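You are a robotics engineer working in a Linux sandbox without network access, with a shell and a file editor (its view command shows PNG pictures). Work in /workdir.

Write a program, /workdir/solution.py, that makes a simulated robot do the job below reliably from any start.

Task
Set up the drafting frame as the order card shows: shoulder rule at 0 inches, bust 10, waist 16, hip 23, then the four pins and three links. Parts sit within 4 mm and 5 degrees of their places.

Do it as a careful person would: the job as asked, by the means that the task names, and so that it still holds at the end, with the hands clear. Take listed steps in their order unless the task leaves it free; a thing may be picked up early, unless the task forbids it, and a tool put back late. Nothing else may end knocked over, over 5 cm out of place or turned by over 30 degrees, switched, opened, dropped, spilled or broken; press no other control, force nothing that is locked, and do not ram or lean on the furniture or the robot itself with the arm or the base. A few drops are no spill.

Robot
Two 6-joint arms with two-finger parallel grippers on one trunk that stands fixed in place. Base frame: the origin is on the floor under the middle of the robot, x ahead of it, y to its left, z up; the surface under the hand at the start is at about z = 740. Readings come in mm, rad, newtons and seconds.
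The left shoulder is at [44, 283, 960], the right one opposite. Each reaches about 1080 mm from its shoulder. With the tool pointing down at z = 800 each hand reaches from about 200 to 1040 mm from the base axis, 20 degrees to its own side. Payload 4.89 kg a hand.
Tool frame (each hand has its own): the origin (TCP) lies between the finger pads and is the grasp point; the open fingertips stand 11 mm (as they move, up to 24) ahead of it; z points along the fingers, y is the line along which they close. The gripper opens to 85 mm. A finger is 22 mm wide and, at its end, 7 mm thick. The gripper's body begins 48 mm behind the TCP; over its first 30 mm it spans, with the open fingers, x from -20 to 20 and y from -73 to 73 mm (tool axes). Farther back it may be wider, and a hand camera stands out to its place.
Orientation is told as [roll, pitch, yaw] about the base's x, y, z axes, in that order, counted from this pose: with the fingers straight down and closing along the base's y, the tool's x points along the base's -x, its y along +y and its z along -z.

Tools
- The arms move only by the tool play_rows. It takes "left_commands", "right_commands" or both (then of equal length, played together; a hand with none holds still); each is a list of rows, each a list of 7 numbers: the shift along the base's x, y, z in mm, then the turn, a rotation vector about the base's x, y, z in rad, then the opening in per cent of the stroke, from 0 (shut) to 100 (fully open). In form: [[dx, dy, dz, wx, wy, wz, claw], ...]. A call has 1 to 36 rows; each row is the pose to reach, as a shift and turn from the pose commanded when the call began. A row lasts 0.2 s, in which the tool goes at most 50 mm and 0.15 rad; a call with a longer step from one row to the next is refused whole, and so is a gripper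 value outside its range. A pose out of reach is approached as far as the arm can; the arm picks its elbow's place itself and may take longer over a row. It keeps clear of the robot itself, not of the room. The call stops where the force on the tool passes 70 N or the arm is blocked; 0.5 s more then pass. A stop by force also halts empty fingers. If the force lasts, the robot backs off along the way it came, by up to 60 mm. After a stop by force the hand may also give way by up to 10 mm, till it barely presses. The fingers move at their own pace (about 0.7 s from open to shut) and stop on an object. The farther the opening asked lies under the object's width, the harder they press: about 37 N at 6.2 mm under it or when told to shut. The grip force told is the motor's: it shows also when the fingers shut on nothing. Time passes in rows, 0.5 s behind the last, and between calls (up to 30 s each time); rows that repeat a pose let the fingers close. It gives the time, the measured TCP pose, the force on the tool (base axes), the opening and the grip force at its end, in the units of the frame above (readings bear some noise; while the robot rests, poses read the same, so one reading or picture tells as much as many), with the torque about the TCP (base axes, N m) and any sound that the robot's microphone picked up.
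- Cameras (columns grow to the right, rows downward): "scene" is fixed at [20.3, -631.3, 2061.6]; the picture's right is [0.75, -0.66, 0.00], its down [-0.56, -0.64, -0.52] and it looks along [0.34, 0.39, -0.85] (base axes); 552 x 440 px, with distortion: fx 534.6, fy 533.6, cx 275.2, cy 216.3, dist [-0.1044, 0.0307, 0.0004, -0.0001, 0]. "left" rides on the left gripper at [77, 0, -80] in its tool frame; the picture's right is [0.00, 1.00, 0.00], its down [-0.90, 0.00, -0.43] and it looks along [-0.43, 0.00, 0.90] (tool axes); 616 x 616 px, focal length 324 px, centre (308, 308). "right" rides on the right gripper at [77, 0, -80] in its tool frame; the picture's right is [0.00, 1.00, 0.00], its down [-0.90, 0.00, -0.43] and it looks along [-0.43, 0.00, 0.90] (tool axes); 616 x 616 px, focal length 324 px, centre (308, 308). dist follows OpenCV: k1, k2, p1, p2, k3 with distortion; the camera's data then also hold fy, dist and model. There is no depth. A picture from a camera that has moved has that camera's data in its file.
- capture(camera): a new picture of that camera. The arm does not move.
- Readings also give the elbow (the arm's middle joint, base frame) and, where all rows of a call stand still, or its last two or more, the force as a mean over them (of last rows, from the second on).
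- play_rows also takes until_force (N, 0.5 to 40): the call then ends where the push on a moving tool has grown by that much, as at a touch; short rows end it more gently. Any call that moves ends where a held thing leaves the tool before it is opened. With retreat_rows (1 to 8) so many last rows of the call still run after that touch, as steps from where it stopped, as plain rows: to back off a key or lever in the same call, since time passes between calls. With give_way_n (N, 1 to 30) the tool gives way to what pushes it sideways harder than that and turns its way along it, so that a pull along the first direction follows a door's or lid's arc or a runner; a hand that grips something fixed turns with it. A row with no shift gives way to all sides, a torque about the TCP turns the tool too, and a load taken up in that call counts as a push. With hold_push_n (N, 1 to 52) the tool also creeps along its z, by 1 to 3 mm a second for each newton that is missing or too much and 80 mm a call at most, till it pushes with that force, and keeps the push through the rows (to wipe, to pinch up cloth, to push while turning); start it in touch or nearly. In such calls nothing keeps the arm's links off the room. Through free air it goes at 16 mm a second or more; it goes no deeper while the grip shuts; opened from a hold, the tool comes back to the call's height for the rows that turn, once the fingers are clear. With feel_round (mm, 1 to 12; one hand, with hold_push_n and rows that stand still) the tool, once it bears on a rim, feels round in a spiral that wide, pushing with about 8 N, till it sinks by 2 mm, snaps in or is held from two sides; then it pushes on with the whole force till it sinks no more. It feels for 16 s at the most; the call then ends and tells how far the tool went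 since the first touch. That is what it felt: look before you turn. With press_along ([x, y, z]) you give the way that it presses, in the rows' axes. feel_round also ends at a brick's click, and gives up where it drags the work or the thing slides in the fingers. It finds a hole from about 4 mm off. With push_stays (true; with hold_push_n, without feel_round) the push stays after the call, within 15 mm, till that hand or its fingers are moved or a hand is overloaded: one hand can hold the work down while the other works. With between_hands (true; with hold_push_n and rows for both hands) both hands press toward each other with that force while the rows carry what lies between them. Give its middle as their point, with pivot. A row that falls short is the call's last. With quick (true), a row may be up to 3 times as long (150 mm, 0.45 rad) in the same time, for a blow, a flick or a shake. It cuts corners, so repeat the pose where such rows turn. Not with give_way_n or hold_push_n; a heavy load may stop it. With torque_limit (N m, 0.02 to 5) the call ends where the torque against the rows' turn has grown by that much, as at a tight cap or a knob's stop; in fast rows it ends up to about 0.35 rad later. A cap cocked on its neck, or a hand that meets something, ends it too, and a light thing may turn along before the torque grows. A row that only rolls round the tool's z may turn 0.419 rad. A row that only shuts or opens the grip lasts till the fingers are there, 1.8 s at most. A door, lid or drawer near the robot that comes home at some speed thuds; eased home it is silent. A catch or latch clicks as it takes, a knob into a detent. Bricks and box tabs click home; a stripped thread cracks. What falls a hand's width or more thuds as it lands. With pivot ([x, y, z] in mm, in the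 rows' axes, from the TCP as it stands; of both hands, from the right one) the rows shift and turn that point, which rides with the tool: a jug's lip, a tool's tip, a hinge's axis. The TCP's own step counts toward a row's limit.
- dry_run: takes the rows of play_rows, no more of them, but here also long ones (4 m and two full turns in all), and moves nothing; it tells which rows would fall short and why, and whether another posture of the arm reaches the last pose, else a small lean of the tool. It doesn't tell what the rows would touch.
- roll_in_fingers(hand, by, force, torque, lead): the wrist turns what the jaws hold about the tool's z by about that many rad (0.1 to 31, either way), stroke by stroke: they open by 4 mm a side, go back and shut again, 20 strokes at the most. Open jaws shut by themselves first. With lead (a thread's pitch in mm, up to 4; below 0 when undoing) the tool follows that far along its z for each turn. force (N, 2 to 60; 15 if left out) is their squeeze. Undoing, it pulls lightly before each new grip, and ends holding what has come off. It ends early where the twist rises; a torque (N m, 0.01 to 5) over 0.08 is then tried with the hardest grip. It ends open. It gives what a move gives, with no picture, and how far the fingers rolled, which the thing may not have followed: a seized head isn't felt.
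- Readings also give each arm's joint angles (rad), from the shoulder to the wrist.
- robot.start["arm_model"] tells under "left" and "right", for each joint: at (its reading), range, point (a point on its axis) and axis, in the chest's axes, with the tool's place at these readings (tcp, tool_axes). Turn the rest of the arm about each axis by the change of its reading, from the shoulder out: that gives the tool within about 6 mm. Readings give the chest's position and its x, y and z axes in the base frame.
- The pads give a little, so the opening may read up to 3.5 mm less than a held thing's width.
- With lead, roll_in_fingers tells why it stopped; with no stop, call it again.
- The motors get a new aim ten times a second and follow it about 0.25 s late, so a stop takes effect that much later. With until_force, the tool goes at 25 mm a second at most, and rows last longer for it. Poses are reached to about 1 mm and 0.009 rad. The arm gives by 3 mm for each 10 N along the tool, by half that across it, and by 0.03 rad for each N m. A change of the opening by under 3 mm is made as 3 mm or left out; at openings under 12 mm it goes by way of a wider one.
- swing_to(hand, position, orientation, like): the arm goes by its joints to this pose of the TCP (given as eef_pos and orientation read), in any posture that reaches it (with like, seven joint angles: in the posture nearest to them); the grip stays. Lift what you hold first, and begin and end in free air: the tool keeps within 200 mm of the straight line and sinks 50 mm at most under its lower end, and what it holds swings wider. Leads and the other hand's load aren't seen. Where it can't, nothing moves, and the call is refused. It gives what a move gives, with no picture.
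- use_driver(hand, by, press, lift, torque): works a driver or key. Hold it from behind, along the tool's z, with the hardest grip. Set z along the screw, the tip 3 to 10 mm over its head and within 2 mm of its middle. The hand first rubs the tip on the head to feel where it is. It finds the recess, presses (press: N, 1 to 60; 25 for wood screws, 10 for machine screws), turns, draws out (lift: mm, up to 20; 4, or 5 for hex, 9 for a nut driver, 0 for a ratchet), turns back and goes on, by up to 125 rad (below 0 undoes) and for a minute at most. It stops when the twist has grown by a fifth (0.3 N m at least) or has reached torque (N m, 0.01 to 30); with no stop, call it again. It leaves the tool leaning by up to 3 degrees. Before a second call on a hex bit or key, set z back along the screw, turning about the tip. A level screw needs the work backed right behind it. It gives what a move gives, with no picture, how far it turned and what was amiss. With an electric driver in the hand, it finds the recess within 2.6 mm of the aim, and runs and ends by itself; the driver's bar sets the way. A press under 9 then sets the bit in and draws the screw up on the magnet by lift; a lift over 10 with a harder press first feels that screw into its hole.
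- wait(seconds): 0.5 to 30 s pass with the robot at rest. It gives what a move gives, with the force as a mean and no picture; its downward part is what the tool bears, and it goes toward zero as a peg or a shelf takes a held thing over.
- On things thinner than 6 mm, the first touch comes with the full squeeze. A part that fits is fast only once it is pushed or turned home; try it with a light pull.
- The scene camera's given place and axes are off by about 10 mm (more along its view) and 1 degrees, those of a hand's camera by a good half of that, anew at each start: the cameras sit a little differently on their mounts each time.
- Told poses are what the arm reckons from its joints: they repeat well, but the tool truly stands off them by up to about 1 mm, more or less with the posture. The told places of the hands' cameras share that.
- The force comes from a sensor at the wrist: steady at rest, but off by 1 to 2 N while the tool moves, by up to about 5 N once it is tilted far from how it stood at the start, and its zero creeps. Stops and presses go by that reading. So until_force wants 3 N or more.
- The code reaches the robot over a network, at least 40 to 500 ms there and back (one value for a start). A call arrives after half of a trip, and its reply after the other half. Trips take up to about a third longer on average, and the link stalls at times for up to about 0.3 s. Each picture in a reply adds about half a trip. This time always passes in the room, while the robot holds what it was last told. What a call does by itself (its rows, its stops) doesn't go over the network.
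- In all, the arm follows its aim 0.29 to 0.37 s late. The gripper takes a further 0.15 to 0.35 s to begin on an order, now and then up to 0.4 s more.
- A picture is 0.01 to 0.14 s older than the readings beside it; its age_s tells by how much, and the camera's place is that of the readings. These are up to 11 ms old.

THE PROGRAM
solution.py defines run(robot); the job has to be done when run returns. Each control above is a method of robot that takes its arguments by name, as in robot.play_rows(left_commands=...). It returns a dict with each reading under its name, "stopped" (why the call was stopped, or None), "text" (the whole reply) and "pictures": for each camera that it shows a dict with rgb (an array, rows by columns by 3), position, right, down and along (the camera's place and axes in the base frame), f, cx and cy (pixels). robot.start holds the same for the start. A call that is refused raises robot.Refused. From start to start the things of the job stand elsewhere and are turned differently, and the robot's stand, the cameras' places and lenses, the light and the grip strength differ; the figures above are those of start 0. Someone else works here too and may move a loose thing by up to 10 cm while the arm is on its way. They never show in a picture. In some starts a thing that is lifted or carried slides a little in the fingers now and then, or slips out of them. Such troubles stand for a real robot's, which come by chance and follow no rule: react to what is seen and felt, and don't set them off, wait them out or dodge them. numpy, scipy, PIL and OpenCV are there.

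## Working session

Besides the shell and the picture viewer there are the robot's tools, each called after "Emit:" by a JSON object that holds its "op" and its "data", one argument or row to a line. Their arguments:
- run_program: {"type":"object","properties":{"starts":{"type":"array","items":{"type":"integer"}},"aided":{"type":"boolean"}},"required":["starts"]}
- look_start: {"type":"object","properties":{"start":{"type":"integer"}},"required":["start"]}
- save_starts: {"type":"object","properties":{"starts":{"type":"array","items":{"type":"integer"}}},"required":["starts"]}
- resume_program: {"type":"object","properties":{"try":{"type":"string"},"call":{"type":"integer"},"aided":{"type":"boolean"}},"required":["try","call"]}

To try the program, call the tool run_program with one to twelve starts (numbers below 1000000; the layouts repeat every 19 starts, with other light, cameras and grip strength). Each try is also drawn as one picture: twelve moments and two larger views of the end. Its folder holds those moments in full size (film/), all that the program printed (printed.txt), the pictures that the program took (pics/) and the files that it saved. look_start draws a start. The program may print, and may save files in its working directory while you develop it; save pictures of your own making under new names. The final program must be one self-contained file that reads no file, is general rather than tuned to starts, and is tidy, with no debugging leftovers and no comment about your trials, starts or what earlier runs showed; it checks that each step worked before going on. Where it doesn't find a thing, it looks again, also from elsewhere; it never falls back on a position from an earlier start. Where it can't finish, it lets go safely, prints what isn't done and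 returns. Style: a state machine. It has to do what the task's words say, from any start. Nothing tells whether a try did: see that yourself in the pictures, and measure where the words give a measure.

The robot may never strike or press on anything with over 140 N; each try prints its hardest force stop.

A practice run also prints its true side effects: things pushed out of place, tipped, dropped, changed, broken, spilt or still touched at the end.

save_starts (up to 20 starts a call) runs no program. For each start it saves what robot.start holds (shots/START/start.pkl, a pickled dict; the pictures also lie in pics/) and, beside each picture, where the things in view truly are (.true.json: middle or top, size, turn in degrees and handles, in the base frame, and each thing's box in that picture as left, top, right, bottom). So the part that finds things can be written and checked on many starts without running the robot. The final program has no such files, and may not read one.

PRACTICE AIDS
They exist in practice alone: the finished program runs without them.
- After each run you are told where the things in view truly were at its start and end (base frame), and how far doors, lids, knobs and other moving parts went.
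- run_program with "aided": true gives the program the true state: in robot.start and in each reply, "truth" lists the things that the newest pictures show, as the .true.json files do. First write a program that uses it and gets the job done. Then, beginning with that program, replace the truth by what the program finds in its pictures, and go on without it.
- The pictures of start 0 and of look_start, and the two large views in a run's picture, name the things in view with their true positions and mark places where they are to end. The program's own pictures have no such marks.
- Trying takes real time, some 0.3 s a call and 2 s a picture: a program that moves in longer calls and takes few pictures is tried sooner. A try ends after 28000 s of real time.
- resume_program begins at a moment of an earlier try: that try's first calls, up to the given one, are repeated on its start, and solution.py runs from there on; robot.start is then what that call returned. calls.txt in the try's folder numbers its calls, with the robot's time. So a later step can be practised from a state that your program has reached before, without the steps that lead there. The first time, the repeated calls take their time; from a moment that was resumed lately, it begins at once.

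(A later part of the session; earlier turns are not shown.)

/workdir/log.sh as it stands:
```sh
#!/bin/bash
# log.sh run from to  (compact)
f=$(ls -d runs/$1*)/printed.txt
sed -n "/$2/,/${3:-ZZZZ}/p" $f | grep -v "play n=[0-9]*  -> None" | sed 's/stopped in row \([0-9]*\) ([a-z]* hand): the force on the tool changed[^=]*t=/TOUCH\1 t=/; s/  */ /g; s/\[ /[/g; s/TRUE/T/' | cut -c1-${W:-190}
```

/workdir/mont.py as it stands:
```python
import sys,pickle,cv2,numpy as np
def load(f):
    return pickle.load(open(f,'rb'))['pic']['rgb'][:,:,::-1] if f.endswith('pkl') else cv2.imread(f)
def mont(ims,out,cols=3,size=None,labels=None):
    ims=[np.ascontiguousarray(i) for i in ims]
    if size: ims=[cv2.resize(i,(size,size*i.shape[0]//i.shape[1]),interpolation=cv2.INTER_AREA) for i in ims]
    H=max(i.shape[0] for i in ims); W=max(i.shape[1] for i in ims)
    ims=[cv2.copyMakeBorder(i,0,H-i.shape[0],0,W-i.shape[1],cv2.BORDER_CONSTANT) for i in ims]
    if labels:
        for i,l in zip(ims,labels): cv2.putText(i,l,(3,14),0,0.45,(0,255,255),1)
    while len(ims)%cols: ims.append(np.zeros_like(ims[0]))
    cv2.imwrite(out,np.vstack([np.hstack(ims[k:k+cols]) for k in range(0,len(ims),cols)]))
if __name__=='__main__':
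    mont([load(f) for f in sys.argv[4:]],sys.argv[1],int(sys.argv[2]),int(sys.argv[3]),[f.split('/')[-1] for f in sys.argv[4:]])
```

```bash
cd /workdir && ls runs; ./log.sh 006 "^CHOOSE" | sed -n '/shoulder pin/,$p' | head -230
```

```text
002_start0
003_start0
004_start0
005_start0
006_start0
FIND shoulder pin t=168
 [view 44 right]
 [view 45 right]
 update 2.8s
 board [608.7 43.9 755.2] r[0. 0. -1.] T [609.0, 44.0, 754.0] turn -91.0 tilt 0
 rule tray [607.3 528.9 747.3] r[0. 0. 6.9] T [609.0, 529.0, 746.0] turn -83.0 tilt 0
 link tray [600.7 -403.3 749.3] r[0. 0. 0.1] T [600.0, -403.0, 748.0] turn -90.0 tilt 0
 long link [600.5 -325.2 761.7] r[-0.1 0. 0.1] T [600.0, -325.0, 760.0] turn 0.0 tilt 0
 medium link [600.7 -425.2 761.5] r[-0. -0. 0.1] T [600.0, -425.0, 760.0] turn 0.0 tilt 0
 short link [600.6 -375.3 761.9] r[0. 0. 0.1] T [600.0, -375.0, 760.0] turn 0.0 tilt 0
 pin [436.1 -492.4 755.6] r[-0.7 -0. 0. ] [-0. 0.01 1. ] T [435.0, -492.0, 761.0] turn -38.0 tilt 0
 pin [520.3 -540. 749. ] r[-0.5 88.6 -89.5] [0.02 -1. 0.02] T [520.0, -547.0, 748.0] turn -179.0 tilt 90
 pin [574.5 -510. 755.5] r[-0.6 0.1 -0. ] [0. 0.01 1. ] T [574.0, -510.0, 761.0] turn 103.0 tilt 0
 pin [660.9 -471. 762.8] r[-0.1 -1. 0.1] [-0.02 0. 1. ] T [660.0, -471.0, 768.0] turn 90.0 tilt 0
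PLAN shoulder pin t=179
 plan 0.5s pin cost 3.5 right grip [-5.6 0. 22.2] r[180. 26. 180.] gap 32 pick [574.5 -510. 755.5] r[0.1 0.6 90. ] place [696.2 333.5 770.7] r[0. 0. 43.7] entry 9.0
 plan 0.5s pin cost 4.8 right grip [-5.6 0. 22.2] r[180. 26. 180.] gap 32 pick [436.1 -492.4 755.6] r[0.7 0. -180. ] place [696.2 333.5 770.7] r[0. 0. 43.7] entry 9.0
 plan 0.1s pin cost 3.0 right grip [-5.6 0. 22.2] r[180. 26. 180.] gap 32 pick [660.9 -471. 762.8] r[0.2 -1. -14.9] place [696.2 333.5 770.7] r[0. 0. 43.7] entry 9.0
APPROACH shoulder pin t=179
 [view 46 right]
 refit pin [661.6 -471.4 762.4] r[-0.3 -1.1 0.1] collar:40/0.75 shaft:32/1.00 T [660.0, -471.0, 768.0] turn 90.0 tilt 0
GRASP shoulder pin t=185
 play n=11 {'until_force': 6} -> None t=190 tcp [655.3 -469.3 784.6] err [-0.5 0.6 0.2] [1. -3. 8.] F [-0.9 0. 0.4] gap 31.6
 [view 47 right]
 held [0.5 -0. -0.1] r[-0.1 0.2 -0.5] | world [661.2 -471. 788.1] r[-0. -1.1 -14.9] | collar:14/0.57 shaft:70/1.00 1 T [660.0, -471.0, 794.0] turn 90.0 tilt 0
CARRY shoulder pin t=193
ALIGN shoulder pin t=200
 [view 48 right]
 held [0.5 0. -0.1] r[-0.1 0.2 -0.5] | world [695.2 334.1 789.5] r[-0. 0.2 43.9] | collar:14/0.57 shaft:70/1.00 1 T [695.0, 333.0, 795.0] turn 149.0 tilt 1
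 site [0.7 -0.4 0.5] r[0. 0. 0.] far end:14/1.00 hole:84/1.00 side:47/0.94
 misfit [1.84 3.32] [-1. 1.5 3.3] r[-0. 0.2 0.2]
 [view 49 right]
 held [0.5 0. -0.1] r[-0.1 0.2 -0.5] | world [696.5 334. 786.6] r[0. 0.1 43.9] | collar:14/0.57 shaft:70/1.00 1 T [696.0, 333.0, 792.0] turn 149.0 tilt 1
 site [0.4 -0.4 0.6] r[0. 0. 0.] far end:14/1.00 hole:83/1.00 side:47/0.91
 misfit [0.59 0.27] [0.1 0.6 0.3] r[0. 0.1 0.2]
LOWER shoulder pin t=203
 play n=8 {'until_force': 6} -> None t=206 tcp [692.4 329.8 793.2] err [-0.1 0.5 2. ] [0. -0. 4.] F [-1. 0.2 4.1] gap 16.0
 [view 50 right]
 held [0.5 0.1 -0.1] r[-0.1 0.3 -0.5] | world [696.8 334.2 771. ] r[0.1 0. 43.9] | collar:14/0.57 shaft:56/1.00 1 T [696.0, 333.0, 777.0] turn 149.0 tilt 1
 misfit [0.73 -0.3 ] [0.4 0.6 -0.3] r[0.1 0. 0.2]
RELEASE shoulder pin t=206
VERIFY shoulder pin t=209
 [view 51 right]
 site [-0. -1.1 0.6] r[0. 0. 0.] far end:14/1.00 hole:70/1.00 side:64/0.97
 refit pin [697.7 332.5 769.9] r[-0.2 2.5 43.7] collar:44/0.80 shaft:33/1.00 T [698.0, 332.0, 776.0] turn 149.0 tilt 0
 misfit [0.76 -1.36] [0.4 -0.7 -1.4] r[-0.2 2.5 -0. ]
CHOOSE t=209
PLAN bust pin t=209
 plan 0.4s pin cost 2.3 right grip [4. 0. 19.8] r[180. 0. 180.] gap 32 pick [574.5 -510. 755.5] r[-0.1 -0.6 -90. ] place [742.4 79.4 770.7] r[0. 0. 28.9] entry 9.0
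 plan 0.5s pin cost 3.4 right grip [-0.6 0. 21.8] r[180. 15. 180.] gap 32 pick [436.1 -492.4 755.6] r[0.7 0. -180. ] place [742.4 79.4 770.7] r[0. 0. 28.9] entry 9.0
APPROACH bust pin t=209
 [view 52 right]
 refit pin [574.5 -510.2 755.5] r[0.2 0. -0. ] collar:46/0.78 shaft:17/1.00 T [574.0, -510.0, 761.0] turn 103.0 tilt 0
GRASP bust pin t=215
 play n=11 {'until_force': 6} -> None t=220 tcp [573.9 -513.7 775. ] err [-0.6 0.6 -0.3] [-4. 1. 5.] F [0. 0.5 0.5] gap 32.4
 [view 53 right]
 held [0.6 0.4 0.3] r[-0.2 0.2 -0.3] | world [574.3 -510.5 781.9] r[-0.3 0.2 -90. ] | collar:14/0.71 shaft:37/1.00 1 T [574.0, -510.0, 788.0] turn 102.0 tilt 1
CARRY bust pin t=223
ALIGN bust pin t=230
 [view 54 right]
 held [0.6 0.3 0.4] r[-0.3 0.2 -0.3] | world [742.1 78.6 790.3] r[-0.1 -0.2 29. ] | collar:14/0.79 shaft:37/0.86 1 T [742.0, 78.0, 796.0] turn -139.0 tilt 1
 site [0.5 -0.3 0.4] r[0. 0. 0.] hole:69/1.00 side:49/0.88
 misfit [1.15 4.14] [-1.2 -0.3 4.1] r[-0.1 -0.2 0.1]
 [view 55 right]
 held [0.7 0.3 0.4] r[-0.4 0.3 -0.3] | world [742.9 79.4 786. ] r[-0.3 -0.1 29. ] | collar:14/0.64 shaft:37/1.00 1 T [742.0, 79.0, 792.0] turn -139.0 tilt 1
 site [0.5 -0.4 0.5] r[0. 0. 0.] hole:65/1.00 side:48/0.92
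 misfit [0.14 -0.22] [-0.1 0.2 -0.2] r[-0.3 -0.1 0.1]
LOWER bust pin t=231
 play n=8 {'until_force': 6} -> None t=234 tcp [746. 80.9 790.5] err [-0.2 0.2 1.6] [1. -3. 2.] F [-0.1 -0.6 4.1] gap 16.0
 [view 56 right]
 held [0.5 0.3 0.3] r[-0.5 0.3 -0.3] | world [742.9 79.6 770.9] r[-0.3 -0.1 29. ] | collar:14/0.71 shaft:37/1.00 1 T [743.0, 79.0, 777.0] turn -139.0 tilt 1
 misfit [0.29 -0.31] [0.1 0.3 -0.3] r[-0.3 -0.1 0.1]
RELEASE bust pin t=234
VERIFY bust pin t=237
 [view 57 right]
 site [0.3 -0.5 0.3] r[0. 0. 0.] far end:8/1.00 hole:70/1.00 side:66/0.88
 refit pin [743.2 78.9 769.8] r[-0.1 -0.1 28.9] collar:46/0.87 shaft:16/0.88 T [743.0, 79.0, 776.0] turn -139.0 tilt 0
 misfit [0.34 -1.25] [0.2 -0.2 -1.3] r[-0.1 -0.1 0. ]
CHOOSE t=237
PLAN waist pin t=237
 plan 0.5s pin cost 3.2 right grip [-0.6 0. 21.8] r[180. 15. 180.] gap 32 pick [436.1 -492.4 755.6] r[0.7 0. -180. ] place [688.8 -71.6 770.7] r[0. 0. 14.] entry 9.0
APPROACH waist pin t=237
 [view 58 right]
 refit pin [436.2 -492.5 755.4] r[-0.4 -1.6 0. ] collar:35/0.83 shaft:28/1.00 T [435.0, -492.0, 761.0] turn -38.0 tilt 0
GRASP waist pin t=246
 play n=11 {'until_force': 6} -> None t=250 tcp [436. -492.7 777.2] err [-0.3 -0.4 -0.1] [-4. -2. 6.] F [0.1 0. 1. ] gap 31.6
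 [view 59 right]
 held [0.2 -0.3 0.7] r[-0.1 -0.2 -0.4] | world [435.8 -492.6 781.5] r[0.2 1.2 180. ] | collar:12/0.58 shaft:59/0.92 1 T [435.0, -492.0, 787.0] turn -38.0 tilt 1
CARRY waist pin t=254
ALIGN waist pin t=263
 [view 60 right]
 held [0.3 -0.2 0.8] r[0. -0.3 -0.3] | world [689.4 -71.6 789.4] r[0. -0.3 14.1] | collar:12/0.58 shaft:59/0.86 1 T [689.0, -71.0, 795.0] turn 156.0 tilt 2
 site [0.4 -0.8 0.1] r[0. 0. 0.] hole:42/1.00 side:47/0.87
 misfit [0.66 3.51] [0.2 0.6 3.5] r[0. -0.3 0.1]
 [view 61 right]
 held [0.3 -0.2 0.8] r[0.1 -0.3 -0.3] | world [689.4 -72.8 785.2] r[0.1 -0.2 14.1] | collar:12/0.67 shaft:59/0.88 1 T [689.0, -73.0, 790.0] turn 156.0 tilt 2
 site [0.2 -0.7 0.1] r[0. 0. 0.] hole:41/1.00 side:43/0.91
 misfit [0.64 -0.6 ] [0.1 -0.7 -0.6] r[0.1 -0.2 0.1]
LOWER waist pin t=264
 play n=8 {'until_force': 6} -> None t=266 tcp [687.9 -72.8 792.7] err [-0.6 -0.4 2. ] [2. -4. 2.] F [-1.1 0.3 5.2] gap 16.0
 [view 62 right]
 held [-0. -0.2 0.3] r[0.1 -0.3 -0.3] | world [688.7 -72.7 771. ] r[0.1 -0.3 14.1] | collar:11/0.09 shaft:64/0.98 16 T [689.0, -72.0, 777.0] turn 156.0 tilt 2
 misfit [0.61 0.2 ] [-0.5 -0.4 0.2] r[0.1 -0.3 0.1]
RELEASE waist pin t=266
VERIFY waist pin t=271
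 [view 63 right]
 site [0.3 -0.6 0.3] r[0. 0. 0.] far end:7/0.57 hole:69/0.97 side:69/0.94
 refit pin [689.6 -72.2 770.6] r[0.1 0.2 14. ] collar:43/0.88 shaft:26/1.00 T [689.0, -72.0, 776.0] turn 156.0 tilt 0
 misfit [0.32 -0.41] [0.3 -0.2 -0.4] r[0.1 0.2 0. ]
CHOOSE t=271
PLAN hip pin t=271
 plan 0.5s pin cost 11.0 right grip [19.3 0. 13.5] r[180. -60. 180.] gap 32 pick [520.3 -540. 749. ] r[0. -88.6 90.9] place [600.8 -471.3 762.8] r[0. 0. -14.9] entry 9.0
APPROACH hip pin t=271
 [view 64 right]
 refit pin [520.2 -539.5 748.5] r[0.1 86.8 -89.4] collar:45/0.80 shaft:15/0.60 T [520.0, -547.0, 748.0] turn -179.0 tilt 90
GRASP hip pin t=275
 play n=11 {'until_force': 6} -> None t=280 tcp [519.9 -552.1 768.5] err [-0.4 -0.2 -0.1] [0. -1. 7.] F [-0.2 0.5 0.3] gap 32.4
 [view 65 right]
 held [0.3 -0.1 -0.3] r[-0.4 0. -0.1] | world [519.6 -539.4 774.8] r[-0.2 -86.8 90.7] | collar:21/0.90 shaft:14/0.86 1 T [519.0, -547.0, 774.0] turn -179.0 tilt 90
CARRY hip pin t=283
ALIGN hip pin t=289
 [view 66 right]
 held [0.5 -0.1 -0.4] r[-0.4 0. -0.1] | world [600.6 -471.9 782.1] r[0.3 -0.1 -14.7] | collar:21/1.00 shaft:13/0.69 1 T [600.0, -471.0, 789.0] turn 65.0 tilt 3
 site [0.4 -0.1 -0.2] r[0. 0. 0.] hole:32/1.00 near end:15/1.00 side:44/1.00
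 misfit [0.59 4.4 ] [-0.4 -0.5 4.4] r[0.3 -0.1 0.2]
LOWER hip pin t=289
 play n=10 {'until_force': 6} -> TOUCH10 t=292 tcp [618.7 -476.8 778.2] err [-0.2 -0.6 3.7] [5. -1. 5.] F [0.5 1. 1.9] gap 15.6
 [view 67 right]
 held [0.5 -0.1 -0.4] r[-0.4 0.1 -0.1] | world [600.6 -471.8 764.5] r[0.3 0.1 -14.7] | collar:21/0.95 shaft:13/0.69 1 T [599.0, -471.0, 772.0] turn 65.0 tilt 3
 misfit [0.56 1.79] [-0.4 -0.4 1.8] r[0.3 0.1 0.3]
RELEASE hip pin t=292
VERIFY hip pin t=296
 [view 68 right]
 site [0.3 0. -0.3] r[0. 0. 0.] hole:28/1.00 near end:17/0.88 side:43/1.00
 refit pin [600.4 -471.5 763.3] r[0.3 9.8 -14.9] collar:49/0.92 T [600.0, -471.0, 768.0] turn 66.0 tilt 0
 misfit [3.1 0.93] [-0.6 -0.3 0.7] r[0.3 9.8 0. ]
hip pin: it is not seated
RECOVER hip pin t=296
FIND hip pin t=297
 [view 69 right]
 [view 70 right]
 update 0.3s
 board [608.7 43.9 755.2] r[0. 0. -1.] T [609.0, 44.0, 754.0] turn -91.0 tilt 0
 rule tray [607.3 528.9 747.3] r[0. 0. 6.9] T [609.0, 529.0, 746.0] turn -83.0 tilt 0
 link tray [600.7 -403.3 749.3] r[0. 0. 0.1] T [600.0, -403.0, 748.0] turn -90.0 tilt 0
 long link [600.6 -325.1 761.4] r[-0.1 -0. 0.1] T [600.0, -325.0, 760.0] turn 0.0 tilt 0
 medium link [600.8 -425.4 761.4] r[0. -0. 0.] T [600.0, -425.0, 760.0] turn 0.0 tilt 0
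 short link [600.5 -375.5 761.7] r[-0. 0. 0.1] T [600.0, -375.0, 760.0] turn 0.0 tilt 0
 pin [600.8 -471.8 762.7] r[0.1 -0.4 0.1] [-0.01 -0. 1. ] T [600.0, -471.0, 768.0] turn 66.0 tilt 0
PLAN hip pin t=302
 plan 0.0s pin cost 0.3 right grip [0. 0. 19.8] r[180. 0. 180.] gap 32 pick [600.8 -471.8 762.7] r[0.2 -0.3 -14.9] place [761.7 -250.7 770.7] r[0. 0. -1.] entry 9.0
APPROACH hip pin t=302
 [view 71 right]
 refit pin [600.8 -471.8 762.5] r[-0.1 -0.2 0.1] collar:46/0.96 shaft:17/1.00 T [600.0, -471.0, 768.0] turn 66.0 tilt 0
GRASP hip pin t=305
 play n=11 {'until_force': 6} -> None t=309 tcp [600.5 -472.5 781.7] err [-0.2 -0.8 -0.6] [2. 3. 3.] F [0.1 0. 0.4] gap 31.6
 [view 72 right]
 held [0.2 -0.3 0.6] r[0.2 -0.1 -0.2] | world [600.9 -472.8 789. ] r[0.2 -0.3 -14.9] | collar:13/0.69 shaft:38/1.00 1 T [600.0, -472.0, 795.0] turn 66.0 tilt 1
CARRY hip pin t=312
ALIGN hip pin t=316
 [view 73 right]
 held [0.2 -0.2 0.6] r[0.3 -0.2 -0.2] | world [761.8 -251. 789.4] r[0.3 0.1 -0.8] | collar:14/0.57 shaft:38/1.00 1 T [761.0, -251.0, 795.0] turn 80.0 tilt 1
 site [0.3 0.1 0.4] r[0. 0. 0.] hole:84/1.00 side:84/0.92
 misfit [0.42 3.24] [-0.3 -0.4 3.2] r[0.3 0.1 0.1]
LOWER hip pin t=316
 play n=10 {'until_force': 6} -> None t=319 tcp [761.8 -250.8 790.3] err [0.3 -0.7 1.6] [1. 2. 2.] F [-0.8 -0.1 3.6] gap 15.6
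 [view 74 right]
 held [-2. -0.2 -2.9] r[0.3 17.2 -0.1] | world [759.7 -251.2 767.7] r[0.2 17.5 -0.9] | collar:13/0.31 shaft:51/1.00 16 T [761.0, -251.0, 777.0] turn 80.0 tilt 1
 misfit [6.72 -2.79] [-2.3 -0.6 -3.5] r[0.2 17.5 0.1]
ALIGN hip pin t=321
 [view 75 right]
 held [-2. -0.2 -2.9] r[0.4 17.2 -0.1] | world [759.6 -251.1 786.2] r[0.4 17.5 -0.8] | collar:14/0.71 shaft:39/1.00 16 T [761.0, -251.0, 795.0] turn 80.0 tilt 1
 site [0.1 0.1 0.6] r[0. 0. 0.] hole:71/1.00 side:85/0.92
 misfit [6.52 0.55] [-2.2 -0.5 -0.1] r[0.4 17.5 0.2]
 [view 76 right]
 held [-1.9 -0.2 -2.8] r[0.5 17.2 -0.1] | world [762.2 -251.1 786.9] r[-0.1 0.1 -1. ] | collar:14/0.71 shaft:38/0.95 16 T [761.0, -251.0, 796.0] turn 80.0 tilt 17
 site [-0.2 0.1 0.5] r[0. 0. 0.] far end:4/1.00 hole:70/1.00 side:82/0.90
 misfit [0.9 0.64] [0.8 -0.5 0.6] r[-0.1 0.1 0. ]
 [view 77 right]
 held [-2. -0.1 -2.9] r[0.5 17.2 -0.1] | world [761.6 -250.5 786.1] r[-0.2 -0. -0.9] | collar:22/0.82 shaft:31/0.94 16 T [760.0, -250.0, 795.0] turn 80.0 tilt 17
 site [-0.2 0.1 0.5] r[0. 0. 0.] hole:70/1.00 side:82/0.94
 misfit [0.13 -0.19] [0.1 0. -0.2] r[-0.2 -0. 0.1]
LOWER hip pin t=328
 play n=8 {'until_force': 6} -> TOUCH8 t=331 tcp [757. -250.2 798.1] err [0.5 -0.2 6.6] [-4. -0. 2.] F [-0.4 -0.2 1. ] gap 15.6
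 [view 78 right]
 held [-1.9 -0.1 -2.9] r[0.5 17.2 -0.1] | world [762. -250.7 775.8] r[-0.2 0. -0.9] | collar:13/0.46 shaft:41/0.95 16 T [760.0, -250.0, 785.0] turn 80.0 tilt 17
 misfit [0.52 4.54] [0.5 -0.1 4.5] r[-0.2 0. 0.1]
RELEASE hip pin t=331
VERIFY hip pin t=335
 [view 79 right]
 site [-0.1 0.2 0.6] r[0. 0. 0.] far end:5/1.00 hole:56/0.95 side:83/0.88
 refit pin [761.6 -250.5 771.3] r[0. 0. -1.] collar:42/0.00 shaft:25/0.00 T [729.0, -241.0, 772.0] turn 94.0 tilt 90
hip pin: it does not lie where it was put
RECOVER hip pin t=335
FIND hip pin t=336
 [view 80 right]
 [view 81 right]
 update 0.2s
 board [608.7 43.9 755.2] r[0. 0. -1.] T [609.0, 44.0, 754.0] turn -91.0 tilt 0
 rule tray [607.3 528.9 747.3] r[0. 0. 6.9] T [609.0, 529.0, 746.0] turn -83.0 tilt 0
 link tray [600.7 -403.3 749.3] r[0. 0. 0.1] T [600.0, -403.0, 748.0] turn -90.0 tilt 0
 long link [600.2 -325.3 761.8] r[-0. -0. 0.1] T [600.0, -325.0, 760.0] turn 0.0 tilt 0
 medium link [600.8 -425.4 761.4] r[0. -0. 0.] T [600.0, -425.0, 760.0] turn 0.0 tilt 0
 short link [600.3 -375.2 761.8] r[0. -0. -0.] T [600.0, -375.0, 760.0] turn 0.0 tilt 0
 pin [736.4 -239.8 773.1] r[-2.5 89.4 -177.5] [-1. -0.09 0.01] T [729.0, -241.0, 772.0] turn 94.0 tilt 90
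PLAN hip pin t=340
 plan 0.8s pin cost 10.4 left grip [19.3 0. 13.5] r[180. -60. 180.] gap 32 pick [736.4 -239.8 773.1] r[0. -89.4 5. ] place [660.1 -248.9 770.7] r[0. 0. 59.] entry 9.0
APPROACH hip pin t=173
 [view 82 left]
 refit pin [737.3 -239.9 771.2] r[-0.6 87.4 -175.9] collar:48/0.77 shaft:20/0.90 T [729.0, -241.0, 772.0] turn 94.0 tilt 90
GRASP hip pin t=351
 play n=11 {'until_force': 6} -> None t=356 tcp [725. -241.1 791.1] err [0.3 -0.1 0. ] [-0. 5. -3.] F [-1.2 0.1 1. ] gap 32.0
 [view 83 left]
 held [0.1 0. 0.2] r[0.2 -0.2 0. ] | world [737.5 -240.1 797.1] r[-0.1 -87.3 4.9] | collar:26/1.00 shaft:22/0.68 1 T [729.0, -241.0, 798.0] turn 94.0 tilt 90
CARRY hip pin t=360
ALIGN hip pin t=365
 [view 84 left]
 held [-0. 0.2 0. ] r[0. -4.2 0. ] | world [658.7 -250.4 788.8] r[-0.5 -3.6 58.8] | collar:26/0.54 shaft:26/1.00 16 T [659.0, -250.0, 797.0] turn -139.0 tilt 2
 site [1. -0.9 0.1] r[0. 0. 0.] hole:36/0.89 near end:7/0.43 side:57/0.98
 misfit [0.49 4.31] [-1.4 0.2 4.3] r[-0.5 -3.6 0.1]
 [view 85 left]
 held [-0.1 0.2 0.1] r[0. -4.3 0. ] | world [659.9 -249.4 784.9] r[-0.4 0.1 58.7] | collar:27/0.48 shaft:27/1.00 16 T [660.0, -249.0, 793.0] turn -139.0 tilt 2
 site [1. -1.2 0. ] r[0. 0. 0.] hole:33/0.85 near end:8/0.50 side:58/0.98
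 misfit [0.1 0.42] [0.1 0. 0.4] r[-0.4 0.1 -0. ]
LOWER hip pin t=368
 play n=8 {'until_force': 6} -> TOUCH8 t=370 tcp [670.3 -232.2 784.3] err [0. 0. 5.2] [-6. -4. -0.] F [3.4 0. 1. ] gap 16.0
 [view 86 left]
 held [0.1 0.1 -0. ] r[-0.1 -4.3 0. ] | world [659.8 -249.3 772.4] r[-0.5 0.1 58.7] | collar:28/0.71 shaft:15/0.87 16 T [660.0, -249.0, 781.0] turn -139.0 tilt 2
 misfit [0.05 2.93] [0.1 0.1 2.9] r[-0.5 0.1 -0. ]
RELEASE hip pin t=370
```

```bash
cd /workdir && cat show.py off.py; cat all_truth.txt | head -60
```

```text
# show.py run cols size n1 n2 ... ; env RAW=1 no overlay; CROP=x,y,w
import sys,os
from off import *
ims=[]
for n in sys.argv[4:]:
    run=sys.argv[1]
    if ':' in n: run,n=n.split(':')
    v=rload(run,int(n)); k=2
    im=cv2.resize(np.ascontiguousarray(v.rgb[:,:,::-1]),None,fx=k,fy=k,interpolation=cv2.INTER_CUBIC)
    if not os.environ.get('RAW'):
        ov=np.zeros_like(im)
        for t in v.B.things():
            if t.pose is not None: draw(v,t.shape,t.pose,ov,k=k,col=(1,255,1))
        if v.d['held'] is not None: draw(v,shape_of(v.B,v.d['part']),v.d['tool']@v.d['held'],ov,k=k,col=(255,255,1))
        if not os.environ.get('CROP'): ov=cv2.dilate(ov,np.ones((2,2),np.uint8))
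        im[ov.any(-1)]=ov[ov.any(-1)]
        e=cv2.morphologyEx(cv2.resize(v.open,None,fx=k,fy=k),cv2.MORPH_GRADIENT,np.ones((2,2),np.uint8))>0
        im[e]=(0,0,200)
    if os.environ.get('CROP'):
        x,y,w=map(int,os.environ['CROP'].split(',')); im=cv2.resize(im[k*y:k*(y+w),k*x:k*(x+w)],(int(sys.argv[3]),)*2,interpolation=cv2.INTER_CUBIC)
    else: im=cv2.resize(im,(int(sys.argv[3]),)*2,interpolation=cv2.INTER_AREA)
    cv2.putText(im,'%s %s %s %s'%(run,n,v.d['state'],v.d['step']),(3,14),0,.45,(0,255,255),1)
    ims.append(im)
mont(ims,'tmp/m.png',int(sys.argv[2]))
import pickle,json,glob,cv2,numpy as np,time
import core as C
from core import *
from mont import mont
np.set_printoptions(suppress=True,linewidth=200,precision=2)
HE=pickle.load(open('tmp/he0.pkl','rb'))
def vload(f,side,corr=True):
    d=pickle.load(open(f,'rb')); v=View(d['pic'],d['r'].get(side+'_finger_gap',85.)); v.rgb=d['pic']['rgb']
    if corr: v.remount(twist(HE[side][:6]))
    return v
def draw(view,shape,pose,im=None,k=1,col=(0,255,0)):
    if im is None: im=cv2.resize(np.ascontiguousarray(view.image.astype(np.uint8)[:,:,::-1]),None,fx=k,fy=k,interpolation=cv2.INTER_CUBIC)
    for e in shape.edges(view,pose):
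        if len(e.points)==0: continue
        px,d=view.project(moved(pose,e.points))
        for (u,v),dd in zip(px,d):
            if dd>10: cv2.circle(im,(int(round((u+.5)*k-.5)),int(round((v+.5)*k-.5))),0,col,-1)
    return im
def pp(p): return '%s rpy %s'%(np.round(p[:3,3],1),np.round(Rotation.from_matrix(p[:3,:3]).as_euler('xyz',degrees=True),2))
def rload(run,n):
    if not run.startswith('runs'): run=sorted(glob.glob('runs/%s*'%run))[0]
    d=pickle.load(open('%s/v%03d.pkl'%(run,n),'rb')); pic=dict(d['pic']); pic['rgb']=cv2.imdecode(pic['jpg'],1)
    v=View(pic,d['gap']); v.told=d['told']; v.remount(d['corr']); v.d=d; v.rgb=pic['rgb']
    B=Bench(); named={t.name:t for t in B.things()}
    for name,pose,placed in d['things']:
        if name=='pin': t=Thing('pin','pin',PIN); B.pins.append(t)
        else: t=named[name]
        t.pose,t.placed=pose,placed
    v.B=B
    return v
def shape_of(B,name): return PIN if name=='pin' else next(t.shape for t in B.things() if t.name==name)
START 0 [666.3, 212.8, 1006.5] [506.6, -239.9, 1078.2] [-0.1, -0.1, 959.9] [  20.3 -631.3 2061.6] 323.8 323.8 (440, 552, 3)
    drafting board         [609.0, 44.0, 754.0] [665.0, 355.0, 29.0] -91.0 0 [740.0, 769.0] 
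    white shoulder rule    [613.0, 498.0, 757.0] [32.0, 327.0, 10.0] -83.0 0 [752.0, 762.0] 
    width pin              [435.0, -492.0, 761.0] [16.0, 16.0, 43.0] -38.0 0 [740.0, 783.0] 
    yellow bust rule       [599.0, 621.0, 757.0] [32.0, 327.0, 10.0] -83.0 0 [752.0, 762.0] 
    width pin              [520.0, -547.0, 748.0] [16.0, 16.0, 43.0] -179.0 90 [739.0, 757.0] 
    green waist rule       [620.0, 437.0, 757.0] [32.0, 327.0, 10.0] -83.0 0 [752.0, 762.0] 
    width pin              [574.0, -510.0, 761.0] [16.0, 16.0, 43.0] 103.0 0 [740.0, 783.0] 
    blue hip rule          [606.0, 560.0, 757.0] [32.0, 327.0, 10.0] -83.0 0 [752.0, 762.0] 
    width pin              [660.0, -471.0, 768.0] [16.0, 16.0, 43.0] 90.0 0 [747.0, 790.0] 
    long link              [600.0, -325.0, 760.0] [287.0, 20.0, 9.0] 0.0 0 [756.0, 765.0] 
    short link             [600.0, -375.0, 760.0] [189.0, 20.0, 9.0] 0.0 0 [756.0, 765.0] 
    medium link            [600.0, -425.0, 760.0] [221.0, 20.0, 9.0] 0.0 0 [756.0, 765.0] 
    order card             [912.0, 65.0, 873.0] [420.0, 193.0, 265.0] -90.0 0 [740.0, 1005.0] 
    link board             [600.0, -403.0, 748.0] [190.0, 310.0, 16.0] -90.0 0 [740.0, 756.0] 
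    rule board             [609.0, 529.0, 746.0] [230.0, 350.0, 12.0] -83.0 0 [740.0, 752.0] 
START 1 [689.3, 349.4, 1050.1] [562.5, -322.2, 993.9] [-0.0, -0.0, 959.9] [ 146.8 -619.5 2123.2] 323.8 323.8 (440, 552, 3)
    drafting board         [671.0, 61.0, 754.0] [665.0, 355.0, 29.0] -89.0 0 [740.0, 769.0] 
    white shoulder rule    [668.0, 502.0, 757.0] [32.0, 327.0, 10.0] -90.0 0 [752.0, 762.0] 
    width pin              [528.0, -456.0, 768.0] [16.0, 16.0, 43.0] 91.0 0 [747.0, 790.0] 
    yellow bust rule       [661.0, 661.0, 755.0] [32.0, 327.0, 10.0] 74.0 9 [740.0, 770.0] 
    width pin              [625.0, -539.0, 748.0] [16.0, 16.0, 43.0] 7.0 90 [737.0, 759.0] 
    green waist rule       [668.0, 440.0, 757.0] [32.0, 327.0, 10.0] -90.0 0 [752.0, 762.0] 
    width pin              [802.0, -574.0, 761.0] [16.0, 16.0, 43.0] 76.0 0 [740.0, 783.0] 
    blue hip rule          [668.0, 564.0, 757.0] [32.0, 327.0, 10.0] -90.0 0 [752.0, 762.0] 
    width pin              [708.0, -454.0, 768.0] [16.0, 16.0, 43.0] 91.0 0 [747.0, 790.0] 
    long link              [646.0, -309.0, 760.0] [287.0, 20.0, 9.0] 1.0 0 [756.0, 765.0] 
    short link             [659.0, -369.0, 760.0] [189.0, 20.0, 9.0] 180.0 0 [756.0, 765.0] 
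    medium link            [648.0, -409.0, 760.0] [221.0, 20.0, 9.0] 1.0 0 [756.0, 765.0] 
    link board             [647.0, -387.0, 748.0] [190.0, 310.0, 16.0] -89.0 0 [740.0, 756.0] 
    rule board             [668.0, 533.0, 746.0] [230.0, 350.0, 12.0] -90.0 0 [740.0, 752.0] 
START 2 [560.6, 219.7, 1073.8] [521.6, -205.2, 1062.9] [-0.0, 0.0, 959.9] [  27.2 -799.7 1167.2] 323.8 323.8 (440, 552, 3)
    drafting board         [611.0, 59.0, 754.0] [665.0, 355.0, 29.0] -87.0 0 [740.0, 769.0] 
    white shoulder rule    [618.0, 502.0, 757.0] [32.0, 327.0, 10.0] -90.0 0 [752.0, 762.0] 
    width pin              [410.0, -461.0, 748.0] [16.0, 16.0, 43.0] -91.0 90 [739.0, 757.0] 
    yellow bust rule       [618.0, 626.0, 757.0] [32.0, 327.0, 10.0] -90.0 0 [752.0, 762.0] 
    width pin              [554.0, -510.0, 761.0] [16.0, 16.0, 43.0] -4.0 0 [740.0, 783.0] 
    green waist rule       [618.0, 440.0, 757.0] [32.0, 327.0, 10.0] -90.0 0 [752.0, 762.0] 
    width pin              [624.0, -511.0, 761.0] [16.0, 16.0, 43.0] -105.0 0 [740.0, 783.0] 
    blue hip rule          [618.0, 564.0, 757.0] [32.0, 327.0, 10.0] -90.0 0 [752.0, 762.0] 
    width pin              [666.0, -465.0, 768.0] [16.0, 16.0, 43.0] 91.0 0 [747.0, 790.0] 
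    long link              [603.0, -320.0, 760.0] [287.0, 20.0, 9.0] 1.0 0 [756.0, 765.0] 
    short link             [604.0, -370.0, 760.0] [189.0, 20.0, 9.0] 1.0 0 [756.0, 765.0] 
    medium link            [605.0, -420.0, 760.0] [221.0, 20.0, 9.0] 1.0 0 [756.0, 765.0] 
    link board             [605.0, -398.0, 748.0] [190.0, 310.0, 16.0] -89.0 0 [740.0, 756.0] 
START 3 [518.3, 213.0, 979.0] [649.5, -305.7, 1006.6] [-0.0, -0.2, 960.1] [ 341.7  654.1 1736.4] 323.8 323.8 (440, 552, 3)
    drafting board         [707.0, 0.0, 754.0] [665.0, 355.0, 29.0] -89.0 0 [740.0, 769.0] 
    white shoulder rule    [723.0, 452.0, 757.0] [32.0, 327.0, 10.0] -89.0 0 [752.0, 762.0] 
    width pin              [577.0, -591.0, 748.0] [16.0, 16.0, 43.0] 1.0 90 [739.0, 757.0] 
    yellow bust rule       [698.0, 597.0, 757.0] [32.0, 327.0, 10.0] 84.0 0 [752.0, 762.0] 
    width pin              [640.0, -521.0, 768.0] [16.0, 16.0, 43.0] 90.0 0 [747.0, 790.0] 
    green waist rule       [725.0, 390.0, 757.0] [32.0, 327.0, 10.0] -89.0 0 [752.0, 762.0] 
    width pin              [733.0, -591.0, 761.0] [16.0, 16.0, 43.0] 12.0 0 [740.0, 783.0] 
    blue hip rule          [722.0, 514.0, 757.0] [32.0, 327.0, 10.0] -89.0 0 [752.0, 762.0] 
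    width pin              [814.0, -587.0, 748.0] [16.0, 16.0, 43.0] -179.0 90 [739.0, 757.0] 
    long link              [700.0, -375.0, 760.0] [287.0, 20.0, 9.0] 0.0 0 [756.0, 765.0] 
    short link             [700.0, -425.0, 760.0] [189.0, 20.0, 9.0] 0.0 0 [756.0, 765.0] 
    medium link            [700.0, -475.0, 760.0] [221.0, 20.0, 9.0] 0.0 0 [756.0, 765.0] 
    link board             [700.0, -453.0, 748.0] [190.0, 310.0, 16.0] -90.0 0 [740.0, 756.0] 
    rule board             [723.0, 483.0, 746.0] [230.0, 350.0, 12.0] -89.0 0 [740.0, 752.0] 
```

```bash
cd /workdir && ./log.sh 006 "^RELEASE hip pin t=370" | head -150
```

```text
RELEASE hip pin t=370
VERIFY hip pin t=374
 [view 87 left]
 site [1.2 -1.3 0.2] r[0. 0. 0.] hole:42/0.88 near end:14/0.86 side:60/0.98
 refit pin [659.3 -249.6 774.4] r[0.5 7.1 58.8] collar:48/0.73 shaft:2/1.00 T [660.0, -249.0, 776.0] turn -139.0 tilt 0
 misfit [2.43 4.93] [-0.6 0.5 4.8] r[0.5 7.1 0. ]
hip pin: it is not seated
RECOVER hip pin t=374
FIND hip pin t=376
 [view 88 right]
 [view 89 right]
 update 0.2s
 board [608.7 43.9 755.2] r[0. 0. -1.] T [609.0, 44.0, 754.0] turn -91.0 tilt 0
 rule tray [607.3 528.9 747.3] r[0. 0. 6.9] T [609.0, 529.0, 746.0] turn -83.0 tilt 0
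 link tray [600.7 -403.3 749.3] r[0. 0. 0.1] T [600.0, -403.0, 748.0] turn -90.0 tilt 0
 long link [600.5 -325.5 761.2] r[-0. -0.1 0.1] T [600.0, -325.0, 760.0] turn 0.0 tilt 0
 medium link [600.7 -425.6 761.4] r[0.1 0. 0.1] T [600.0, -425.0, 760.0] turn 0.0 tilt 0
 short link [600.6 -375.5 761.3] r[0. 0. -0.] T [600.0, -375.0, 760.0] turn 0.0 tilt 0
 pin [660.4 -248.9 770.7] r[0.1 0.1 -1. ] [0. -0. 1.] T [660.0, -249.0, 776.0] turn -139.0 tilt 0
PLAN hip pin t=386
 plan 0.1s pin cost 0.7 right grip [4. 0. 19.8] r[180. 0. 180.] gap 32 pick [660.4 -248.9 770.7] r[0.1 0.1 -1. ] place [761.7 -250.7 770.7] r[0. 0. -1.] entry 9.0
APPROACH hip pin t=386
 [view 90 right]
 refit pin [660. -248.7 770.7] r[-0. -0.2 -1. ] collar:46/0.54 shaft:15/0.73 T [660.0, -249.0, 776.0] turn -139.0 tilt 0
GRASP hip pin t=388
 play n=11 {'until_force': 6} -> None t=393 tcp [663.8 -248.3 789.7] err [-0.1 0.5 -0.8] [-0. 3. 5.] F [-0.2 0.4 0.6] gap 31.6
 [view 91 right]
 held [0.6 0.3 1.1] r[-0.1 -0.2 -0.3] | world [660.2 -248. 797.7] r[-0.2 -0.3 -1. ] | collar:16/0.69 shaft:37/0.73 1 T [660.0, -248.0, 804.0] turn -138.0 tilt 1
CARRY hip pin t=396
ALIGN hip pin t=399
 [view 92 right]
 held [0.6 0.2 1.1] r[-0.2 -0.2 -0.3] | world [761.6 -250.3 789.3] r[0.1 0.2 -1. ] | collar:16/0.69 shaft:38/1.00 1 T [761.0, -250.0, 795.0] turn -138.0 tilt 1
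 site [0.2 0.3 0.6] r[0. 0. 0.] hole:74/1.00 side:84/0.92
 misfit [0.39 3. ] [-0.3 0.1 3. ] r[0.1 0.2 -0. ]
LOWER hip pin t=399
 play n=10 {'until_force': 6} -> None t=402 tcp [765.5 -250.4 789.6] err [0.1 0.6 1.3] [3. 3. -0.] F [-0.8 -0.2 3.7] gap 16.0
 [view 93 right]
 held [0.5 0.2 1.1] r[-0.2 -0.2 -0.3] | world [761.8 -250. 771. ] r[0.1 0.2 -1. ] | collar:14/0.36 shaft:40/1.00 16 T [761.0, -250.0, 777.0] turn -138.0 tilt 1
 misfit [0.46 -0.31] [-0.1 0.4 -0.3] r[0.1 0.2 -0. ]
RELEASE hip pin t=402
VERIFY hip pin t=406
 [view 94 right]
 site [0.3 -5.1 0.4] r[0. 0. 0.] far end:5/0.60 hole:70/1.00 side:97/0.93
 refit pin [762. -255.7 768.9] r[0.1 1.4 -1. ] collar:27/0.70 shaft:17/1.00 T [761.0, -256.0, 776.0] turn -139.0 tilt 0
 misfit [0.31 -2.24] [0. 0. -2.2] r[0.1 1.4 0. ]
CHOOSE t=406
PLAN long link t=406
 plan 0.1s long link cost 2.3 right grip [8.9 0. 23.2] r[180. -22. 180.] gap 36 pick [600.5 -325.5 761.2] r[-0. -0.1 0.1] place [719.3 206.4 780.7] r[0. 0. -79.7] entry 23.0
APPROACH long link t=406
 [view 95 right]
 refit long link [600. -325.3 760.5] r[0.6 -0.1 0. ] hole:14/1.00 near end:9/1.00 side:168/1.00 T [600.0, -325.0, 760.0] turn 0.0 tilt 0
 refit long link [600.7 -325.4 761.5] r[0. -0. 0.] hole:14/1.00 near end:9/1.00 side:168/1.00 T [600.0, -325.0, 760.0] turn 0.0 tilt 0
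GRASP long link t=408
 play n=11 {'until_force': 6} -> None t=412 tcp [608.9 -324.7 784.2] err [-0.7 0.6 -0.5] [2. -5. 6.] F [0.3 0.1 0.5] gap 35.5
 [view 96 right]
 held [0.1 0. 0.4] r[-0.4 -0.2 -0.1] | world [600.2 -324.6 787.3] r[-0. -0.1 0.2] | hole:14/1.00 near end:9/1.00 side:101/1.00 1 T [600.0, -324.0, 786.0] turn 0.0 tilt 0
CARRY long link t=416
ALIGN long link t=421
 [view 97 right]
 held [0.1 -0.2 0.3] r[-0.5 -0.3 -0.2] | world [718.7 207.7 813. ] r[-0.1 0.1 -79.5] | hole:14/1.00 near end:9/1.00 side:100/0.73 1 T [719.0, 207.0, 812.0] turn -79.0 tilt 0
 site [1.1 0.9 0.6] r[0. 0. 0.] far end:14/1.00 hole:70/1.00 side:75/0.97
 misfit [1.89 2.92] [-2.5 -1.3 2.7] r[-0.1 0.1 0.2]
 [view 98 right]
 held [0.4 -0. 0.2] r[-0.5 -0.1 -0.1] | world [720.7 205.5 810. ] r[-0. 0.2 -79.4] | hole:14/1.00 near end:9/1.00 side:101/0.79 1 T [721.0, 206.0, 809.0] turn -80.0 tilt 0
 site [1.1 1. 0.5] r[0. 0. 0.] far end:14/1.00 hole:70/1.00 side:74/0.99
 misfit [0.83 0.26] [0. 0.2 -0.3] r[-0. 0.2 0.3]
 [view 99 right]
 held [0.4 -0.1 0.1] r[-0.5 -0. -0.1] | world [720.7 206.1 810.5] r[-0.1 -0.1 -79.7] | hole:14/1.00 near end:9/1.00 side:101/0.77 1 T [721.0, 206.0, 810.0] turn -80.0 tilt 0
 site [1.1 0.8 0.5] r[0. 0. 0.] far end:14/1.00 hole:70/1.00 side:73/0.97
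 misfit [0.53 0.51] [-0.5 0.5 0.2] r[-0.1 -0.1 0. ]
LOWER long link t=432
 play n=14 {'until_force': 6} -> None t=436 tcp [721.8 197.6 802.5] err [-0.1 0.5 0.5] [1. 0. 1.] F [-0.2 0.8 0.7] gap 19.9
 [view 100 right]
 held [0.1 -0.1 0.2] r[-0.6 -0.3 -0.1] | world [720.3 206.4 779.7] r[-0.1 -0.1 -79.7] | hole:7/1.00 near end:5/1.00 side:101/0.62 1 T [720.0, 206.0, 779.0] turn -80.0 tilt 0
 misfit [0.21 -1.24] [-0.9 0.2 -1.5] r[-0.1 -0.1 0. ]
RELEASE long link t=436
VERIFY long link t=440
 [view 101 right]
 site [1.1 1. 0.7] r[0. 0. 0.] far end:14/1.00 hole:70/1.00 side:80/0.99
 refit long link [720.2 206.3 784.7] r[-0.1 -2.1 -79.9] hole:7/1.00 near end:9/1.00 side:154/0.55 T [720.0, 206.0, 778.0] turn -80.0 tilt 0
 misfit [0.58 7.87] [-0.7 -0.1 3.2] r[-0.1 -2.1 -0.2]
long link: it is not seated
RECOVER long link t=440
FIND long link t=441
 [view 102 left]
 [view 103 left]
 update 0.5s
 board [608.3 43.4 753.9] r[0. 0. -1.3] T [609.0, 44.0, 754.0] turn -91.0 tilt 0
 rule tray [609.1 528.3 746. ] r[0. 0. 6.6] 
 link tray [598.2 -403.8 748. ] r[0. 0. -0.1] T [600.0, -403.0, 748.0] turn -90.0 tilt 0
 long link [720.5 206.1 777.6] r[0. 0. 100.1] T [720.0, 206.0, 778.0] turn -80.0 tilt 0
 medium link [598.1 -426.1 760.1] r[0.1 0. -0.2] T [600.0, -425.0, 760.0] turn 0.0 tilt 0
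 short link [598.3 -376. 760. ] r[0. 0. -0.3] T [600.0, -375.0, 760.0] turn 0.0 tilt 0
PLAN long link t=452
 plan 0.0s long link cost 0.4 left grip [-41.5 0. 20.8] r[180. 0. 180.] gap 36 pick [720.5 206.1 777.6] r[-0. -0. -79.9] place [719.6 205.4 779.4] r[0. 0. -80.] entry 23.0
APPROACH long link t=452
 [view 104 left]
 refit long link [720.1 206.3 778.3] r[2.1 0.1 100.1] far end:9/0.67 hole:14/1.00 side:160/0.67 T [720.0, 206.0, 778.0] turn -80.0 tilt 0
 refit long link [720.3 206.3 778.3] r[0. 0. 100.1] far end:9/0.44 hole:14/1.00 side:160/0.63 T [720.0, 206.0, 778.0] turn -80.0 tilt 0
GRASP long link t=456
 play n=11 {'until_force': 6} -> None t=461 tcp [713.5 246.9 798.7] err [-0.1 -0.4 -0.3] [5. -2. -4.] F [0.3 1. 1. ] gap 35.5
 [view 105 left]
 held [-0.1 -0.1 0.2] r[-0.2 -0.1 0.1] | world [719.8 206.5 803.8] r[-2.1 0. -80. ] | hole:14/0.93 side:84/0.77 1 T [720.0, 206.0, 804.0] turn -80.0 tilt 0
CARRY long link t=464
ALIGN long link t=466
 [view 106 left]
 held [0. -0.1 -0. ] r[-0.3 0.1 0.1] | world [720.1 205. 811.7] r[-0.2 0.5 -80. ] | hole:14/0.93 side:84/0.81 1 T [720.0, 205.0, 812.0] turn -80.0 tilt 2
 site [0.1 0.3 0.2] r[0. 0. 0.] far end:14/1.00 hole:70/1.00 side:96/1.00
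 misfit [0.21 4.22] [0.4 0.1 3.1] r[-0.2 0.5 -0.1]
LOWER long link t=466
 play n=15 {'until_force': 6} -> None t=470 tcp [713. 245.9 799.5] err [0.6 -0.1 0.7] [-1. 2. -1.] F [-0.3 0.3 2.1] gap 19.9
 [view 107 left]
 held [0.2 -0.2 -0.1] r[-0.3 0.1 0. ] | world [720. 205. 778.5] r[-0.2 0.3 -80.1] | hole:7/1.00 side:84/0.62 1 T [720.0, 205.0, 779.0] turn -80.0 tilt 2
 misfit [0.25 -0.53] [0.4 -0. -1.1] r[-0.2 0.3 -0.1]
RELEASE long link t=470
VERIFY long link t=474
 [view 108 left]
 site [-0.1 0.3 0.4] r[0. 0. 0.] far end:14/1.00 hole:70/1.00 side:114/1.00
 refit long link [720.1 205.2 778.3] r[-0. 0.1 -80. ] hole:12/1.00 near end:9/0.33 side:162/0.65 T [720.0, 205.0, 778.0] turn -80.0 tilt 0
 misfit [0.17 -1.27] [0.4 0.1 -1.5] r[-0. 0.1 0. ]
CHOOSE t=474
PLAN medium link t=474
 plan 0.0s medium link cost 0.5 right grip [-8.7 0. 20.8] r[180. 0. 180.] gap 36 pick [598.1 -426.1 760.1] r[0.1 0. -0.2] place [723.9 -162.2 779.4] r[0. 0. -68.1] entry 23.0
APPROACH medium link t=446
 [view 109 right]
 refit medium link [600.5 -425.1 761.5] r[3. -0.1 0.1] far end:9/1.00 hole:28/0.86 near end:9/1.00 side:140/0.99 T [600.0, -425.0, 760.0] turn 0.0 tilt 0
 refit medium link [600.5 -425.3 761.7] r[0. -0. 0.1] far end:9/1.00 hole:28/0.86 near end:9/1.00 side:140/0.99 T [600.0, -425.0, 760.0] turn 0.0 tilt 0
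GRASP medium link t=480
 play n=11 {'until_force': 6} -> None t=484 tcp [591.6 -425.1 782.8] err [-0.2 0.2 0.4] [1. -2. 3.] F [-0.3 0.2 0.6] gap 35.9
 [view 110 right]
 held [0.1 -0. -0.6] r[-0. -0.2 -0.1] | world [600.5 -425. 787.2] r[0. -0.3 0.1] | hole:14/1.00 near end:9/1.00 side:89/1.00 1 T [600.0, -425.0, 786.0] turn 0.0 tilt 0
CARRY medium link t=488
ALIGN medium link t=492
 [view 111 right]
 held [0.2 -0. -0.9] r[-0. 0.4 -0.1] | world [725.2 -160.4 813.6] r[0.1 0.6 -67.6] | hole:14/1.00 near end:9/0.89 side:91/0.86 1 T [725.0, -160.0, 813.0] turn -68.0 tilt 0
 site [0.9 0.3 0.5] r[0. 0. 0.] far end:14/1.00 hole:70/1.00 side:106/0.91
 misfit [0.48 4.3 ] [-1.6 0. 3.3] r[0.1 0.6 0.3]
LOWER medium link t=492
 play n=15 {'until_force': 6} -> TOUCH13 t=495 tcp [721.9 -152.4 812. ] err [0.1 0.7 10.9] [-13. -5. 2.] F [-0.2 0.2 2.1] gap 19.9
 [view 112 right]
 held [0.6 -0. -0.1] r[-0.1 -4.4 -0. ] | world [725.7 -161.3 791. ] r[-0.1 -5.1 -67.6] | hole:14/0.79 near end:9/0.89 side:84/0.68 1 T [725.0, -161.0, 791.0] turn -68.0 tilt 7
 misfit [0.51 18.3 ] [-0.6 0.1 9.7] r[-0.1 -5.1 0.2]
ALIGN medium link t=497
 [view 113 right]
 held [0.3 -0. -0. ] r[-0.1 -5.4 0.1] | world [725.2 -160.6 813.9] r[0.2 -5.2 -67.6] | hole:14/1.00 near end:9/0.67 side:85/0.85 1 T [725.0, -161.0, 814.0] turn -68.0 tilt 6
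 site [0.8 0.2 0.5] r[0. 0. 0.] far end:14/1.00 hole:70/1.00 side:110/0.91
 misfit [0.47 12.43] [-1.4 -0. 3.7] r[0.2 -5.2 0.3]
 [view 114 right]
 held [0.3 -0. -0. ] r[-0.1 -5.1 -0. ] | world [725.8 -161.5 809.4] r[0.3 0.2 -68. ] | hole:14/1.00 near end:9/0.78 side:85/0.79 1 T [725.0, -161.0, 809.0] turn -68.0 tilt 1
 site [1. 0.3 0.4] r[0. 0. 0.] far end:14/1.00 hole:70/1.00 side:113/0.88
```

```bash
cd /workdir && RAW=1 CROP=208,300,200 python3 show.py 006 4 380 73 74 75 62 66 84 85 86
```

```text
(no output)
```

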